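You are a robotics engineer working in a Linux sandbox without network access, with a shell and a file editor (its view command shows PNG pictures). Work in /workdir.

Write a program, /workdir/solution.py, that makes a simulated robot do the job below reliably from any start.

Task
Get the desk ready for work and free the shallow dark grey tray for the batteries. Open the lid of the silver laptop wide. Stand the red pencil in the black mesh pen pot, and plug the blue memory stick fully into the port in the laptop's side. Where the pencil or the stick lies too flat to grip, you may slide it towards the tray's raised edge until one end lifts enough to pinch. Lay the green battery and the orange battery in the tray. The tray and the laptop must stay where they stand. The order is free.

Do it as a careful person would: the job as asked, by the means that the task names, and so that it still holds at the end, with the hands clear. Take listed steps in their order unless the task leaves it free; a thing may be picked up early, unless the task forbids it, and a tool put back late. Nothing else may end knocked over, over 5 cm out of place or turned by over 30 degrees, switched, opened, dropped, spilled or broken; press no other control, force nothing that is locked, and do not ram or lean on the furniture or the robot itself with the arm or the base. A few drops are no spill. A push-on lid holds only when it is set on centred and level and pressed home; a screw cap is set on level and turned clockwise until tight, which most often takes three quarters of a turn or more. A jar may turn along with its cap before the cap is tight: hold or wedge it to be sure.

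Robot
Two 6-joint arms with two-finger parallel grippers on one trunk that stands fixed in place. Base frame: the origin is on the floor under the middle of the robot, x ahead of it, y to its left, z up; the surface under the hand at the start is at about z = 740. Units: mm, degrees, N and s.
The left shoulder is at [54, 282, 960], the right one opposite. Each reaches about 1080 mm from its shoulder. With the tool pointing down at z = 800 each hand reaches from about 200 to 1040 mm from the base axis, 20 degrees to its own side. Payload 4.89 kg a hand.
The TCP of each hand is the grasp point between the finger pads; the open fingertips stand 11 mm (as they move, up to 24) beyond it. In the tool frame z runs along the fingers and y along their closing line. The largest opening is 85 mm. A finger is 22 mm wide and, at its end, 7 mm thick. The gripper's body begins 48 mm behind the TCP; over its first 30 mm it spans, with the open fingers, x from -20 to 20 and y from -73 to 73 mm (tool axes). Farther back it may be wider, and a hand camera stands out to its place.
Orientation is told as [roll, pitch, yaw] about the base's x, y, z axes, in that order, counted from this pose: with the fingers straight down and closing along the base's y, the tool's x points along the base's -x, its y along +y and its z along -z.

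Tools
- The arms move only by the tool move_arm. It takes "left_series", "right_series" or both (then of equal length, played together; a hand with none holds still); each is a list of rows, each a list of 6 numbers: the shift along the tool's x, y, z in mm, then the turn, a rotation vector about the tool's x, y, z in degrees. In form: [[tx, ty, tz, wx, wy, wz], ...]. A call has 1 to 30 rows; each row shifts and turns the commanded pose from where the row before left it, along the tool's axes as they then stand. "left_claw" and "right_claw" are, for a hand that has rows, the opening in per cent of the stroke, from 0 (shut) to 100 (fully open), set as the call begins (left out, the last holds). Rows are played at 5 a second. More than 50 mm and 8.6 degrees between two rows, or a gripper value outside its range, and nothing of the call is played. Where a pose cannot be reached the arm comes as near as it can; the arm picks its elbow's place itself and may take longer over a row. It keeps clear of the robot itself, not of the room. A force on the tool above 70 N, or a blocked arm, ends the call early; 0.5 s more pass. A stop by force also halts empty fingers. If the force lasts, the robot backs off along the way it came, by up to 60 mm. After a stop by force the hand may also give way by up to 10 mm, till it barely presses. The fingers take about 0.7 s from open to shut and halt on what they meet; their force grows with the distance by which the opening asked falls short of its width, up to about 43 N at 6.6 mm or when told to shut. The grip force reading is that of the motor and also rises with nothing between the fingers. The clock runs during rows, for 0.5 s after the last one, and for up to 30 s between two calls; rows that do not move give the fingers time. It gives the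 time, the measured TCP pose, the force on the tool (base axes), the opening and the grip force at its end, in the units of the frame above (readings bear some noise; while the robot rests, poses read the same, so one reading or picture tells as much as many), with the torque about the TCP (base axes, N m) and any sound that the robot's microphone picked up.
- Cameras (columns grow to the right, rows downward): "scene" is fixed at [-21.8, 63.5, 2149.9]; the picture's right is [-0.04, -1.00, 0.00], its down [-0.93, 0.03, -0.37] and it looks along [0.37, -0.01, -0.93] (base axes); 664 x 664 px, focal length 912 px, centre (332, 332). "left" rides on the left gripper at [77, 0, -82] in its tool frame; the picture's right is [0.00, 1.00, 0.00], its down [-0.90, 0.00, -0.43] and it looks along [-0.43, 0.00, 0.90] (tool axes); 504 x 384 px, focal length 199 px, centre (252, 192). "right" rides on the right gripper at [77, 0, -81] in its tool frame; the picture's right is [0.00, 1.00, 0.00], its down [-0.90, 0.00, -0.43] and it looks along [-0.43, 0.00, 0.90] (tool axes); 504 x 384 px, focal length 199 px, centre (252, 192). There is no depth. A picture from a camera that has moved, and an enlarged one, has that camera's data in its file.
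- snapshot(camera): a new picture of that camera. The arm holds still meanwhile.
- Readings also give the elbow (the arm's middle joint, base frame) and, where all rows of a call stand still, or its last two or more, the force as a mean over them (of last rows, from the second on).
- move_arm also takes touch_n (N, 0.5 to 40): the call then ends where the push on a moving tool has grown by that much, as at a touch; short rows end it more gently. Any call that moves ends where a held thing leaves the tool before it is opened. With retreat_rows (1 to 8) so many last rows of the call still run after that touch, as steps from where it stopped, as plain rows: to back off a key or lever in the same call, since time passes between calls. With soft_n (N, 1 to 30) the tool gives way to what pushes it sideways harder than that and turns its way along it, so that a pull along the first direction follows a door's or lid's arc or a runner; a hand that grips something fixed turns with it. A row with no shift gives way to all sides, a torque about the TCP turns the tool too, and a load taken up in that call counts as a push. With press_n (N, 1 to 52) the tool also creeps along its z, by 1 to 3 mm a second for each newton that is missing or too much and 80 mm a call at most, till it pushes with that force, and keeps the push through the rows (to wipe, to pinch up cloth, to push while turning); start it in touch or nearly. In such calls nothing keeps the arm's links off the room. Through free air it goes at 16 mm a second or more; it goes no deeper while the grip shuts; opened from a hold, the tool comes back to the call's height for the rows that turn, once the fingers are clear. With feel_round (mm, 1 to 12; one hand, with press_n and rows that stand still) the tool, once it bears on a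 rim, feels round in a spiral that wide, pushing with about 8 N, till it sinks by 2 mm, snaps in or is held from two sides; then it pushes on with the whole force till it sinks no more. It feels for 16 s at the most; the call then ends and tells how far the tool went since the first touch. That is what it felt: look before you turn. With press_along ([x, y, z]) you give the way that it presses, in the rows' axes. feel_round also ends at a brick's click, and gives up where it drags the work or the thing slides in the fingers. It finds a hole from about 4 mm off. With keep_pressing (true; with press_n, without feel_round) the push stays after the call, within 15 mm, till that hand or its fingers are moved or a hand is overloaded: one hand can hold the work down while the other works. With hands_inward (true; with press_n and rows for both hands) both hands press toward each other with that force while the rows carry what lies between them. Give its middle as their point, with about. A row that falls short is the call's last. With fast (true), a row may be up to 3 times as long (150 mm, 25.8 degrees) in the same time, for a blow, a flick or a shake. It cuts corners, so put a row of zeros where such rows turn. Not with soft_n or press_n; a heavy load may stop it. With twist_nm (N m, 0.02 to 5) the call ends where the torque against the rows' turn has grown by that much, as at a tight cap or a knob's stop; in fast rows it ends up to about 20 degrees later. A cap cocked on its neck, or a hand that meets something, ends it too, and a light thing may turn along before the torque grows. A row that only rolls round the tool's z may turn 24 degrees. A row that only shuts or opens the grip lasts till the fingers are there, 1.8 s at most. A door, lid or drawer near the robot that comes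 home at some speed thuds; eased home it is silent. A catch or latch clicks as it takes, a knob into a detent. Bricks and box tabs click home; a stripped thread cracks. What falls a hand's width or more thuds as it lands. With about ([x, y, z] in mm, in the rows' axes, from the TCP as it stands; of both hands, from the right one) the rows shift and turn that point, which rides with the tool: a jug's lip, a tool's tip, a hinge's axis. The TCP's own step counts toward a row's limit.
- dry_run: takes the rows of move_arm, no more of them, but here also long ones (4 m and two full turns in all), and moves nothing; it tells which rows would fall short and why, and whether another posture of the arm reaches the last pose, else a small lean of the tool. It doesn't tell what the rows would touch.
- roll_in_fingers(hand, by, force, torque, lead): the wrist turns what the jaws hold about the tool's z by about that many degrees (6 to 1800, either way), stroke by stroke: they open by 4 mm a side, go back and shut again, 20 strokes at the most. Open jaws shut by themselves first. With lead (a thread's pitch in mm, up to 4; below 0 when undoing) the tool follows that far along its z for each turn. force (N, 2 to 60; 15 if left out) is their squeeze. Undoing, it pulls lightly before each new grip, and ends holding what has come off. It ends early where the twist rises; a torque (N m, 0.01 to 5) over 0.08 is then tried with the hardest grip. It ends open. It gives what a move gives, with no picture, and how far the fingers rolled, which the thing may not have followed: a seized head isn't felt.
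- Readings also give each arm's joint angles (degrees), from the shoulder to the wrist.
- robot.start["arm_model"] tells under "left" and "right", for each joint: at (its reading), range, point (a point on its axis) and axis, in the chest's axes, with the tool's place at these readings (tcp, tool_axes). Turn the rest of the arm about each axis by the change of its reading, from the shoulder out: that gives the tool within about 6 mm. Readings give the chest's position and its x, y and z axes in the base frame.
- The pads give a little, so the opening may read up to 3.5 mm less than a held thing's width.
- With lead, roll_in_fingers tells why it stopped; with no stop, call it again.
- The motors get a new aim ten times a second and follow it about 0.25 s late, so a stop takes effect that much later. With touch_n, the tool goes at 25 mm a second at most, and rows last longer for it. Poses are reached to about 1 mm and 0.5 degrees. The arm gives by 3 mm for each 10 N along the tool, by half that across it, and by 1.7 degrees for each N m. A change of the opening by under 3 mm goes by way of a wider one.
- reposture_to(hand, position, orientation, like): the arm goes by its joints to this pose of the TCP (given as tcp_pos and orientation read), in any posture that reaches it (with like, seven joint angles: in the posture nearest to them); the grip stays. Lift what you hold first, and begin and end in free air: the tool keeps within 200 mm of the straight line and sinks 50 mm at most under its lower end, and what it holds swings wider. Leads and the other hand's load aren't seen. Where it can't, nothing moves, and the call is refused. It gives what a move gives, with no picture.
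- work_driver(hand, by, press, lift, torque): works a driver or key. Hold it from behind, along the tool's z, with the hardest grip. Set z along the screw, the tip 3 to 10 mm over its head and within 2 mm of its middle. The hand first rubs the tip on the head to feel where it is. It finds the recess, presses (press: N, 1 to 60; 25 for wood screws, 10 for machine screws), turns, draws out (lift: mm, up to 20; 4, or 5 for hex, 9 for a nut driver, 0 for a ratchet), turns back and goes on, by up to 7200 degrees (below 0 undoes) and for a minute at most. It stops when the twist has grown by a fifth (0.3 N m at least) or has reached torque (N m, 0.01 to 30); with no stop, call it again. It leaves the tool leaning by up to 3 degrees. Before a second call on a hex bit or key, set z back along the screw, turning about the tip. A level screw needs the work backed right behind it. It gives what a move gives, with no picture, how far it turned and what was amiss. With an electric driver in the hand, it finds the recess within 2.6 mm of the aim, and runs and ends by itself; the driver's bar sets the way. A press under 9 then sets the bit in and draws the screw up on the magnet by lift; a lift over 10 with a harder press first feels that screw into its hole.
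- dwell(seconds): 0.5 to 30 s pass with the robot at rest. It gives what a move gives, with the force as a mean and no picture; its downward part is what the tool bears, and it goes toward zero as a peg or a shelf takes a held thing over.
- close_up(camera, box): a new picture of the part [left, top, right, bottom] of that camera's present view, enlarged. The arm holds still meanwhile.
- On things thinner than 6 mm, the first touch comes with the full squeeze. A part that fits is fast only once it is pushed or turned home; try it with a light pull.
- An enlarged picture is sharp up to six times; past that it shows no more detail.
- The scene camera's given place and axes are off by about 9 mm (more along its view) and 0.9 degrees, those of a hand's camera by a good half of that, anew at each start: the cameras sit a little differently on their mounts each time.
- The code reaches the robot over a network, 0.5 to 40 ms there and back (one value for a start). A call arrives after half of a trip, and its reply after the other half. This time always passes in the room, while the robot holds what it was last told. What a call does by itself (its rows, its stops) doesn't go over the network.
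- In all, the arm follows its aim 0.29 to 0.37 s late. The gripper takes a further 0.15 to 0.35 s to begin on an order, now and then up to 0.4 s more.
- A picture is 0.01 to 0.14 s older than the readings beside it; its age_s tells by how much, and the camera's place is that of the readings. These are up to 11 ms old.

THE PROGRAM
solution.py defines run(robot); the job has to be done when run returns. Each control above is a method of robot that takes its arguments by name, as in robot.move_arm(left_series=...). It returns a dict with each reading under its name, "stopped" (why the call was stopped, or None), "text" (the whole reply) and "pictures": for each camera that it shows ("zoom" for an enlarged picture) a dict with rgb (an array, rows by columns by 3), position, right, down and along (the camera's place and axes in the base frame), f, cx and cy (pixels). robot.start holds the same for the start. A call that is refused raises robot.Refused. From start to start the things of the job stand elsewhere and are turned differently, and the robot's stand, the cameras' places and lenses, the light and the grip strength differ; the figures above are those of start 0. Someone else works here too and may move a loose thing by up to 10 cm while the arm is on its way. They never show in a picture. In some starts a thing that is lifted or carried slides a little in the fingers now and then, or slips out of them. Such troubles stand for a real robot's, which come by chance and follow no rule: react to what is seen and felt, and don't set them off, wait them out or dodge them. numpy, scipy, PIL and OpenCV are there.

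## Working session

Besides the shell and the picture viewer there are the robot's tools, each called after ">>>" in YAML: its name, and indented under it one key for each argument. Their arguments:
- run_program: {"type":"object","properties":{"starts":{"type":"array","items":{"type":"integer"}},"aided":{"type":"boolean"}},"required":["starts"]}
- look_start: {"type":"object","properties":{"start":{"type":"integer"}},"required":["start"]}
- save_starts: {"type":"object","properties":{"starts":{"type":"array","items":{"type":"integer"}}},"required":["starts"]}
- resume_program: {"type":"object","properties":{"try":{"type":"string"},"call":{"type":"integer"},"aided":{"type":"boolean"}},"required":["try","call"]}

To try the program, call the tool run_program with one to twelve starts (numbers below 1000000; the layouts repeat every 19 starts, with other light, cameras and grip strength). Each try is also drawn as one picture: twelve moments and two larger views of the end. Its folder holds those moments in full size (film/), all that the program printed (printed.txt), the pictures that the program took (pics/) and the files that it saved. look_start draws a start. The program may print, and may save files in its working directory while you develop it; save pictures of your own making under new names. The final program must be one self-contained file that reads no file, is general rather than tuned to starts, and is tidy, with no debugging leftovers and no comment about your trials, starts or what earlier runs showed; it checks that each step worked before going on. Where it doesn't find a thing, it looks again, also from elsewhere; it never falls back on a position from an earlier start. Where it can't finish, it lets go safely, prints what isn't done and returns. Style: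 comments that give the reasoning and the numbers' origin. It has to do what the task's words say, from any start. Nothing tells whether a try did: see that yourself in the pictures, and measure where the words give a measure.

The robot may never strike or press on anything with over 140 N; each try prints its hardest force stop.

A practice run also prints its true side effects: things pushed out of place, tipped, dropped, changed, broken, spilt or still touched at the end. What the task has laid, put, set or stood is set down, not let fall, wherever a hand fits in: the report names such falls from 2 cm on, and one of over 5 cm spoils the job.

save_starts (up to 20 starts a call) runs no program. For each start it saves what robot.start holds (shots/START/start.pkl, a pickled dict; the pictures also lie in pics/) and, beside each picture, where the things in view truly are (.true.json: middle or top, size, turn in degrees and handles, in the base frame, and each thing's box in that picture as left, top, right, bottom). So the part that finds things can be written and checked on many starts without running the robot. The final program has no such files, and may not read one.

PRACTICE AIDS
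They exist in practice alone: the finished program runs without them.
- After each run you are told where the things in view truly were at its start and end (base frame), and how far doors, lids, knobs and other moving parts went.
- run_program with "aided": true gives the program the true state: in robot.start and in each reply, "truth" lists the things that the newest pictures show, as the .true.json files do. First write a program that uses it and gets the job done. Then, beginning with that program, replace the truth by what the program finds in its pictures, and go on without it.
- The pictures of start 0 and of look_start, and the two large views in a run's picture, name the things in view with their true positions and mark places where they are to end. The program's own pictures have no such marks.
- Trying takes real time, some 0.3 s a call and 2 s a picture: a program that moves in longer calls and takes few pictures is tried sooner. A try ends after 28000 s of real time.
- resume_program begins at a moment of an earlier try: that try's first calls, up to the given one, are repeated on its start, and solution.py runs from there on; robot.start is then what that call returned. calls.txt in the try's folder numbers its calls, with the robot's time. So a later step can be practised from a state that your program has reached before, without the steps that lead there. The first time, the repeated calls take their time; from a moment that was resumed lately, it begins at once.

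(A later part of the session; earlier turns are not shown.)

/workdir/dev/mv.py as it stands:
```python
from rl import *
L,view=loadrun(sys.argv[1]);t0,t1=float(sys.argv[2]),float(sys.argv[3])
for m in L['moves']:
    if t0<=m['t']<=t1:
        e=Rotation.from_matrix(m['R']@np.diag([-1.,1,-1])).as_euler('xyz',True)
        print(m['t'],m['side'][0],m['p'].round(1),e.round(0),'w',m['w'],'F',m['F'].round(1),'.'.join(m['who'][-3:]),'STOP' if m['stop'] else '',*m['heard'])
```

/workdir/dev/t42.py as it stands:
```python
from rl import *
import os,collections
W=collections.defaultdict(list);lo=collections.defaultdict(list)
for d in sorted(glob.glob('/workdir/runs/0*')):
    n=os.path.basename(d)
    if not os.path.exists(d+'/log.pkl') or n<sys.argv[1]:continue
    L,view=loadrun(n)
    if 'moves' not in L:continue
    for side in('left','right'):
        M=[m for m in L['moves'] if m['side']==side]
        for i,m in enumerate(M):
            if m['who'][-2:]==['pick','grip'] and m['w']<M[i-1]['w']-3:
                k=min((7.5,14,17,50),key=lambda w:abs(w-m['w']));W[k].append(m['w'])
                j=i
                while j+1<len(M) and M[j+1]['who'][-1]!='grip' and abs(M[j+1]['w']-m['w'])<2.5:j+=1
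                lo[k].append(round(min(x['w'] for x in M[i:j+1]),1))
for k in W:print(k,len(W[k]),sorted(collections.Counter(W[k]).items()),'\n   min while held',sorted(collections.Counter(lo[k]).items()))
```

>>> run_program:
  starts: [105,115,109,111]

```text
start 105: the program ran to its end; ended at 366 s after 186 calls; force stops 0; side effects: none; picture: runs/034_start105/film.png
truly, at the start (base frame, mm): laptop lid middle [490.0, 255.0, 805.0], turned to 24.4 degrees (shut 0.0, open 130.0); pencil middle [399.0, -277.0, 744.0], turned -6.0 degrees; pen pot middle [585.0, -183.0, 789.0], turned -109.0 degrees; memory stick middle [440.0, -121.0, 747.0], turned 90.0 degrees; laptop middle [478.0, 254.0, 746.0], turned 8.0 degrees; rechargeable battery middle [598.0, -262.0, 747.0], turned 74.0 degrees; battery tray top [440.0, -100.0, 744.0], turned -90.0 degrees; rechargeable battery middle [385.0, -212.0, 747.0], turned 4.0 degrees; curved monitor middle [765.0, -120.0, 1043.0], turned to 0.0 degrees (shut -3.0, open 14.0); monitor stand middle [783.0, -118.0, 925.0], turned -89.0 degrees; laptop trackpad middle [412.0, 250.0, 751.0], slid to -0.0 (shut 0.0, open 1.0); battery tray middle [440.0, -100.0, 744.0], turned -90.0 degrees
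truly, at the end (base frame, mm): laptop lid middle [650.0, 266.0, 862.0], turned to 113.9 degrees (shut 0.0, open 130.0); pencil middle [601.0, -181.0, 816.0], turned 13.0 degrees; pen pot middle [585.0, -183.0, 789.0], turned -109.0 degrees; memory stick middle [505.0, 456.0, 746.0], turned -10.0 degrees; laptop middle [478.0, 254.0, 746.0], turned 5.0 degrees; rechargeable battery middle [425.0, -118.0, 751.0], turned 1.0 degrees; battery tray top [440.0, -100.0, 744.0], turned -90.0 degrees; rechargeable battery middle [447.0, -67.0, 751.0], turned 0.0 degrees
truly, parts that move: laptop lid turns from 0 (shut) to 130 (open) degrees: 24.4 at the start, 24.4 to 113.9 on the way, 113.9 at the end; curved monitor turns from -3 (shut) to 14 (open) degrees: 0 at the start, 0 to 0 on the way, 0 at the end; laptop trackpad slides from 0 (shut) to 1 (open) mm: -0 at the start, -0 to -0 on the way, -0 at the end; interface line knob turns from 0 (shut) to 270 (open) degrees: 100 at the start, 100 to 100 on the way, 100 at the end; interface gain knob turns from 0 (shut) to 270 (open) degrees: 0 at the start, 0 to 0 on the way, 0 at the end; interface output knob turns from 0 (shut) to 270 (open) degrees: 170 at the start, 170 to 170 on the way, 170 at the end; left mouse button slides from 0 (shut) to 1 (open) mm: -0 at the start, -0 to -0 on the way, -0 at the end; right mouse button slides from 0 (shut) to 1 (open) mm: -0 at the start, -0 to -0 on the way, -0 at the end
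   188.8 left ['plug_in', 'push_home']  ['heard: snap']
All done.
time 365.9

start 115: the program ran to its end; ended at 381 s after 182 calls; force stops 0; side effects: none; picture: runs/034_start115/film.png
truly, at the start (base frame, mm): laptop lid middle [440.0, 305.0, 805.0], turned to 24.4 degrees (shut 0.0, open 130.0); pencil middle [438.0, -10.0, 744.0], turned -84.0 degrees; pen pot middle [537.0, -299.0, 789.0], turned -149.0 degrees; memory stick middle [390.0, -71.0, 747.0], turned 90.0 degrees; laptop middle [428.0, 304.0, 746.0], turned 8.0 degrees; rechargeable battery middle [308.0, -15.0, 747.0], turned 27.0 degrees; battery tray top [390.0, -50.0, 744.0], turned -90.0 degrees; rechargeable battery middle [551.0, -210.0, 747.0], turned 69.0 degrees; curved monitor middle [715.0, -70.0, 1043.0], turned to 0.0 degrees (shut -3.0, open 14.0); interface gain knob middle [671.0, 261.0, 760.0], turned to 0.0 degrees (shut 0.0, open 270.0); interface output knob middle [725.0, 212.0, 791.0], turned to 170.0 degrees (shut 0.0, open 270.0); interface line knob middle [683.0, 216.0, 760.0], turned to 100.0 degrees (shut 0.0, open 270.0); laptop trackpad middle [362.0, 300.0, 751.0], slid to -0.0 (shut 0.0, open 1.0); audio interface middle [732.0, 250.0, 762.0], turned -76.0 degrees; laptop lead middle [765.0, 350.0, 745.0]; plastic token middle [472.0, 552.0, 742.0], turned -90.0 degrees
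truly, at the end (base frame, mm): laptop lid middle [600.0, 316.0, 862.0], turned to 114.0 degrees (shut 0.0, open 130.0); pencil middle [537.0, -283.0, 815.0], turned -81.0 degrees; pen pot middle [537.0, -299.0, 789.0], turned -148.0 degrees; memory stick middle [455.0, 506.0, 746.0], turned -170.0 degrees; laptop middle [428.0, 304.0, 746.0], turned 5.0 degrees; rechargeable battery middle [385.0, -82.0, 751.0], turned -1.0 degrees; battery tray top [390.0, -50.0, 744.0], turned -90.0 degrees; rechargeable battery middle [404.0, -37.0, 751.0], turned 0.0 degrees
truly, parts that move: laptop lid turns from 0 (shut) to 130 (open) degrees: 24.4 at the start, 24.4 to 114 on the way, 114 at the end; curved monitor turns from -3 (shut) to 14 (open) degrees: 0 at the start, 0 to 0 on the way, 0 at the end; interface gain knob turns from 0 (shut) to 270 (open) degrees: 0 at the start, 0 to 0 on the way, 0 at the end; interface output knob turns from 0 (shut) to 270 (open) degrees: 170 at the start, 170 to 170 on the way, 170 at the end; interface line knob turns from 0 (shut) to 270 (open) degrees: 100 at the start, 100 to 100 on the way, 100 at the end; laptop trackpad slides from 0 (shut) to 1 (open) mm: -0 at the start, -0 to -0 on the way, -0 at the end; left mouse button slides from 0 (shut) to 1 (open) mm: -0 at the start, -0 to -0 on the way, -0 at the end; right mouse button slides from 0 (shut) to 1 (open) mm: -0 at the start, -0 to -0 on the way, -0 at the end
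   189.7 left ['plug_in', 'push_home']  ['heard: snap']
All done.
time 381.0

start 109: the program ran to its end; ended at 549 s after 282 calls; force stops 0; side effects: none; picture: runs/034_start109/film.png
truly, at the start (base frame, mm): laptop lid middle [540.0, 255.0, 805.0], turned to 24.4 degrees (shut 0.0, open 130.0); pencil middle [628.0, -186.0, 744.0], turned -38.0 degrees; pen pot middle [393.0, -369.0, 789.0], turned -180.0 degrees; memory stick middle [490.0, -121.0, 747.0], turned 90.0 degrees; laptop middle [528.0, 254.0, 746.0], turned 8.0 degrees; rechargeable battery middle [464.0, -234.0, 747.0], turned 164.0 degrees; battery tray top [490.0, -100.0, 744.0], turned -90.0 degrees; rechargeable battery middle [475.0, -370.0, 747.0], turned -136.0 degrees; curved monitor middle [815.0, -121.0, 1043.0], turned to 0.0 degrees (shut -3.0, open 14.0); laptop trackpad middle [462.0, 250.0, 751.0], slid to -0.0 (shut 0.0, open 1.0); interface gain knob middle [771.0, 210.0, 760.0], turned to 0.0 degrees (shut 0.0, open 270.0); interface line knob middle [783.0, 166.0, 760.0], turned to 100.0 degrees (shut 0.0, open 270.0); interface output knob middle [825.0, 162.0, 791.0], turned to 170.0 degrees (shut 0.0, open 270.0)
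truly, at the end (base frame, mm): laptop lid middle [701.0, 266.0, 862.0], turned to 114.5 degrees (shut 0.0, open 130.0); pencil middle [402.0, -355.0, 816.0], turned 66.0 degrees; pen pot middle [393.0, -369.0, 789.0], turned -180.0 degrees; memory stick middle [555.0, 456.0, 746.0], turned -174.0 degrees; laptop middle [528.0, 254.0, 746.0], turned 5.0 degrees; rechargeable battery middle [483.0, -132.0, 751.0], turned -180.0 degrees; battery tray top [490.0, -100.0, 744.0], turned -90.0 degrees; rechargeable battery middle [481.0, -69.0, 751.0], turned 0.0 degrees
truly, parts that move: laptop lid turns from 0 (shut) to 130 (open) degrees: 24.4 at the start, 24.4 to 114.5 on the way, 114.5 at the end; curved monitor turns from -3 (shut) to 14 (open) degrees: 0 at the start, 0 to 0 on the way, 0 at the end; laptop trackpad slides from 0 (shut) to 1 (open) mm: -0 at the start, -0 to -0 on the way, -0 at the end; interface gain knob turns from 0 (shut) to 270 (open) degrees: 0 at the start, 0 to 0 on the way, 0 at the end; interface line knob turns from 0 (shut) to 270 (open) degrees: 100 at the start, 100 to 100 on the way, 100 at the end; interface output knob turns from 0 (shut) to 270 (open) degrees: 170 at the start, 170 to 170 on the way, 170 at the end; left mouse button slides from 0 (shut) to 1 (open) mm: -0 at the start, -0 to -0 on the way, -0 at the end; right mouse button slides from 0 (shut) to 1 (open) mm: -0 at the start, -0 to -0 on the way, -0 at the end
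   190.3 left ['plug_in', 'push_home']  ['heard: snap']
   275.9 right ['pick', 'go'] stopped in row 4 (right hand): the held thing left the tool; the commanded pose is now the measured one []
Trying to lay the orange battery in the tray: the right arm was stopped: stopped in row 4 (right hand): the held thing left the tool; the commanded pose is now the measured one.
   306.3 right ['pick', 'go'] stopped in row 4 (right hand): the held thing left the tool; the commanded pose is now the measured one []
Trying to lay the orange battery in the tray: the right arm was stopped: stopped in row 4 (right hand): the held thing left the tool; the commanded pose is now the measured one.
   381.9 right ['travel', 'go'] stopped in row 9 (right hand): the held thing left the tool; the commanded pose is now the measured one []
Seeing where the pencil went: the right arm was stopped: stopped in row 9 (right hand): the held thing left the tool; the commanded pose is now the measured one.
Trying to stand the pencil in the pot: the pencil is not in the pot.
   442.8 right ['travel', 'go'] stopped in row 22 (right hand): the held thing left the tool; the commanded pose is now the measured one ['heard: thud']
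Seeing where the pencil went: the right arm was stopped: stopped in row 22 (right hand): the held thing left the tool; the commanded pose is now the measured one.
Trying to stand the pencil in the pot: the pencil is not in the pot.
All done.
time 548.9

start 111: the program ran to its end; ended at 447 s after 223 calls; force stops 0; side effects: none; picture: runs/034_start111/film.png
truly, at the start (base frame, mm): laptop lid middle [490.0, 205.0, 805.0], turned to 24.4 degrees (shut 0.0, open 130.0); pencil middle [383.0, -256.0, 744.0], turned 22.0 degrees; pen pot middle [545.0, -335.0, 789.0], turned 91.0 degrees; memory stick middle [440.0, -171.0, 747.0], turned 90.0 degrees; laptop middle [478.0, 204.0, 746.0], turned 8.0 degrees; rechargeable battery middle [535.0, -449.0, 747.0], turned 106.0 degrees; battery tray top [440.0, -150.0, 744.0], turned -90.0 degrees; rechargeable battery middle [624.0, -334.0, 747.0], turned 100.0 degrees; curved monitor middle [765.0, -171.0, 1043.0], turned to 0.0 degrees (shut -3.0, open 14.0); monitor stand middle [783.0, -168.0, 925.0], turned -89.0 degrees
truly, at the end (base frame, mm): laptop lid middle [650.0, 216.0, 862.0], turned to 113.8 degrees (shut 0.0, open 130.0); pencil middle [547.0, -319.0, 815.0], turned -82.0 degrees; pen pot middle [545.0, -335.0, 789.0], turned 91.0 degrees; memory stick middle [505.0, 406.0, 746.0], turned -153.0 degrees; laptop middle [478.0, 204.0, 746.0], turned 5.0 degrees; rechargeable battery middle [432.0, -182.0, 751.0], turned 0.0 degrees; battery tray top [440.0, -150.0, 744.0], turned -90.0 degrees; rechargeable battery middle [432.0, -118.0, 751.0], turned -1.0 degrees
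truly, parts that move: laptop lid turns from 0 (shut) to 130 (open) degrees: 24.4 at the start, 24.4 to 113.8 on the way, 113.8 at the end; curved monitor turns from -3 (shut) to 14 (open) degrees: 0 at the start, 0 to 0 on the way, 0 at the end; laptop trackpad slides from 0 (shut) to 1 (open) mm: -0 at the start, -0 to -0 on the way, -0 at the end; interface line knob turns from 0 (shut) to 270 (open) degrees: 100 at the start, 100 to 100 on the way, 100 at the end; interface gain knob turns from 0 (shut) to 270 (open) degrees: 0 at the start, 0 to 0 on the way, 0 at the end; interface output knob turns from 0 (shut) to 270 (open) degrees: 170 at the start, 170 to 170 on the way, 170 at the end; left mouse button slides from 0 (shut) to 1 (open) mm: -0 at the start, -0 to -0 on the way, -0 at the end; right mouse button slides from 0 (shut) to 1 (open) mm: -0 at the start, -0 to -0 on the way, -0 at the end
   188.9 left ['plug_in', 'push_home']  ['heard: snap']
   230.8 right ['travel', 'go'] stopped in row 10 (right hand): the held thing left the tool; the commanded pose is now the measured one []
Trying to lay the green battery in the tray: the right arm was stopped: stopped in row 10 (right hand): the held thing left the tool; the commanded pose is now the measured one.
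   319.9 right ['pick', 'go'] stopped in row 4 (right hand): the held thing left the tool; the commanded pose is now the measured one []
Trying to lay the orange battery in the tray: the right arm was stopped: stopped in row 4 (right hand): the held thing left the tool; the commanded pose is now the measured one.
All done.
time 447.4
```

```bash
cd /workdir/dev && python mv.py 034_start109 370 392 | cut -c1-150; echo; python mv.py 034_start109 430 448 | cut -c1-150; echo;  python mv.py 034_start109 490 530 | cut -c1-150; python t42.py 034; python mv.py 034_start105 165 200 | cut -c1-150
```

```text
370.4 r [ 669.5 -220.8  795.8] [ -0.   0. -38.] w 21.7 F [-0.1 -0.6  0.7] stand_pencil.pick.go 
371.8 r [ 670.  -220.4  774. ] [ -0.   0. -38.] w 21.7 F [-0.4  0.4 -0.8] pick.feel.go 
374.4 r [ 670.7 -219.7  764. ] [ -0.   0. -38.] w 21.7 F [0.3 0.2 0.7] stand_pencil.pick.feel STOP
375.7 r [ 670.8 -220.   765.1] [ -0.   0. -38.] w 21.7 F [ 0.3 -0.1 -0.1] pick.settle.go 
377.8 r [ 670.8 -220.   765.1] [ -0.   0. -38.] w 7.5 F [-0.2  0.5 -0.6] stand_pencil.pick.grip 
379.3 r [ 670.1 -220.8  790.8] [ -0.   0. -38.] w 7.5 F [ 0.4  0.1 -0.6] stand_pencil.pick.go 
381.9 r [ 668.7 -222.1  895.8] [  1.   0. -34.] w 5.0 F [-0.1  0.7  0.3] lower_pencil.travel.go STOP
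384.0 r [ 668.9 -221.3  895.4] [  1.   0. -34.] w 30.0 F [ 0.4 -0.1  0.4] attempt.stand_pencil.grip 
385.3 r [ 669.5 -223.3  945. ] [  1.   0. -34.] w 30.0 F [-0.3  0.5 -0.4] attempt.stand_pencil.go 
386.6 r [ 667.3 -222.8 1005.2] [  1.   0. -34.] w 30.0 F [ 0.7 -0.2  0.4] attempt.stand_pencil.go 
390.3 r [ 511.1 -172.3 1221.1] [0. 0. 0.] w 85.3 F [ 0.3 -0.1  0.1] look_from.travel.go 

431.3 r [ 668.5 -227.6  764.2] [ -0.  -0. -40.] w 22.0 F [ 0.1 -0.2  0.3] stand_pencil.pick.feel STOP
432.6 r [ 668.4 -227.6  765.2] [ -0.  -0. -40.] w 22.0 F [-0.2  0.6 -0.2] pick.settle.go 
433.9 r [ 669.3 -227.3  765.1] [ -0.   0. -40.] w 22.0 F [-0.2  0.4  0.3] pick.settle.go 
436.0 r [ 669.6 -227.3  765.9] [  0.   0. -40.] w 6.6 F [-0.1  0.2  0.8] stand_pencil.pick.grip 
437.5 r [ 669.6 -227.   790.5] [  0.   0. -40.] w 6.6 F [ 0.3 -0.9 -0.3] stand_pencil.pick.go 
442.8 r [ 632.  -273.7  948.9] [ 22. -30.  31.] w 4.1 F [ 1.   0.5 -0.4] lower_pencil.travel.go STOP heard: thud
445.1 r [ 632.3 -273.7  949. ] [ 22. -29.  30.] w 29.8 F [-0.4 -0.1  0. ] attempt.stand_pencil.grip 
446.4 r [ 623.2 -300.8  989.5] [ 22. -29.  30.] w 29.8 F [-0.2  0.5  0. ] attempt.stand_pencil.go 
447.7 r [ 623.8 -301.2 1050.2] [ 22. -29.  30.] w 29.8 F [0.2 0.2 0.2] attempt.stand_pencil.go 

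490.4 r [ 649.8 -241.   796. ] [-0.  1. 10.] w 21.4 F [-0.2 -0.4 -0.5] stand_pencil.pick.go 
491.7 r [ 649.7 -241.   772.7] [-0.  1. 10.] w 21.4 F [0.  0.6 0.7] pick.feel.go 
494.2 r [ 648.  -239.8  764.1] [ 0.  1. 10.] w 21.4 F [ 0.  -0.3 -0.1] stand_pencil.pick.feel STOP
495.6 r [ 649.3 -239.4  765.4] [-0.  0. 10.] w 21.4 F [ 0.3  0.6 -0.2] pick.settle.go 
497.6 r [ 649.3 -239.4  765.5] [-0.  0. 10.] w 6.8 F [ 0.4  0.1 -0.4] stand_pencil.pick.grip 
499.1 r [ 649.2 -239.6  790.3] [-0.  0. 10.] w 6.8 F [-0.1  0.7 -0.2] stand_pencil.pick.go 
505.9 r [ 412.  -317.3 1001.1] [ -1. -70.  71.] w 6.8 F [-0.5 -0.5  0.1] lower_pencil.travel.go 
511.6 r [ 398.3 -352.7  898.2] [ -1. -70.  71.] w 6.8 F [-0.9 -0.6 -0.3] attempt.stand_pencil.lower_pencil 
512.7 r [ 398.2 -352.7  898.2] [ -1. -70.  71.] w 6.8 F [ 0.4 -0.5  0.4] lower_pencil.feel.go 
516.0 r [ 396.7 -357.5  884.3] [ -1. -70.  71.] w 6.8 F [ 0.1 -0.3 -0.2] stand_pencil.lower_pencil.feel STOP
518.9 r [ 396.7 -357.4  884.4] [ -1. -70.  71.] w 30.5 F [ 0.7 -0.2 -0.7] attempt.stand_pencil.grip 
520.2 r [ 381.6 -402.6  901.7] [ -1. -70.  71.] w 30.5 F [-1.1  0.3 -0.8] attempt.stand_pencil.go 
521.5 r [ 380.2 -400.9  961. ] [ -1. -70.  71.] w 30.5 F [-0.3  1.3  0.5] attempt.stand_pencil.go 
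528.9 r [ 511.2 -169.7 1220.1] [-0.  0.  0.] w 84.8 F [ 0.5  0.9 -0.5] look_from.travel.go 
17 4 [(16.6, 1), (16.7, 1), (17.0, 1), (17.3, 1)] 
   min while held [(16.6, 2), (16.7, 1), (17.0, 1)]
50 2 [(50.5, 1), (50.7, 1)] 
   min while held [(50.5, 1), (50.7, 1)]
14 10 [(13.7, 1), (13.8, 3), (13.9, 2), (14.0, 1), (14.1, 2), (14.3, 1)] 
   min while held [(13.7, 1), (13.8, 3), (13.9, 2), (14.0, 1), (14.1, 2), (14.3, 1)]
7.5 6 [(6.6, 1), (6.8, 2), (7.5, 1), (7.6, 2)] 
   min while held [(6.6, 1), (6.8, 2), (7.5, 1), (7.6, 2)]
170.0 l [500.3 408.3 807.6] [ -0.  -0. -66.] w 16.7 F [-0.4  0.   0.5] push_home.travel.go 
172.2 l [506.4 479.  775.8] [  0.   0. -86.] w 16.7 F [-0.3 -0.4  0.1] push_home.travel.go 
173.5 l [506.4 479.  775.8] [  0.   0. -86.] w 16.7 F [ 0.2  0.8 -0.6] push_home.settle.go 
174.7 l [504.7 479.7 775.7] [  0.   0. -86.] w 16.7 F [ 0.3 -0.7  0.5] push_home.settle.go 
175.9 l [504.3 480.8 775.7] [ -0.  -0. -86.] w 16.7 F [ 0.  -0.3  0. ] push_home.settle.go 
177.1 l [504.7 479.7 774.7] [  0.   0. -86.] w 16.7 F [ 0.1  0.3 -0.7] push_home.settle.go 
178.4 l [504.5 471.6 774.8] [  0.   0. -86.] w 16.7 F [-0.7  0.1  0.2] push_home.feel.go 
181.1 l [504.  470.3 765.6] [  0.   0. -86.] w 16.7 F [0.3 0.3 0.7] plug_in.push_home.feel STOP
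182.3 l [503.3 471.5 767.7] [  0.   1. -86.] w 16.7 F [-0.5  0.5 -0.3] push_home.settle.go 
183.6 l [503.8 472.5 768.9] [ -0.  -0. -86.] w 16.7 F [ 0.6 -0.1  0.4] push_home.settle.go 
184.8 l [502.9 472.1 768. ] [  0.   0. -86.] w 16.7 F [ 0.7  0.9 -0.8] push_home.settle.go 
188.8 l [504.2 461.3 768.5] [  0.   0. -86.] w 16.7 F [0.  0.8 0.6] attempt.plug_in.push_home STOP heard: snap
190.2 l [504.2 461.3 768.5] [  0.   0. -86.] w 16.7 F [-0.4 -0.5  0.6] plug_in.leave_in_port.go 
191.7 l [504.2 461.3 768.5] [  0.   0. -86.] w 16.7 F [-0.2  1.  -0.1] plug_in.leave_in_port.go 
193.1 l [504.1 461.3 768.5] [  0.   0. -86.] w 16.7 F [0.4 4.  2.1] plug_in.leave_in_port.go 
195.5 l [504.1 461.3 768.5] [  0.   0. -86.] w 25.6 F [-0.5 -0.1  0. ] plug_in.leave_in_port.grip 
197.3 l [503.1 460.2 813.2] [  0.   0. -86.] w 25.6 F [-0.2  0.9 -1.1] plug_in.leave_in_port.go 
```

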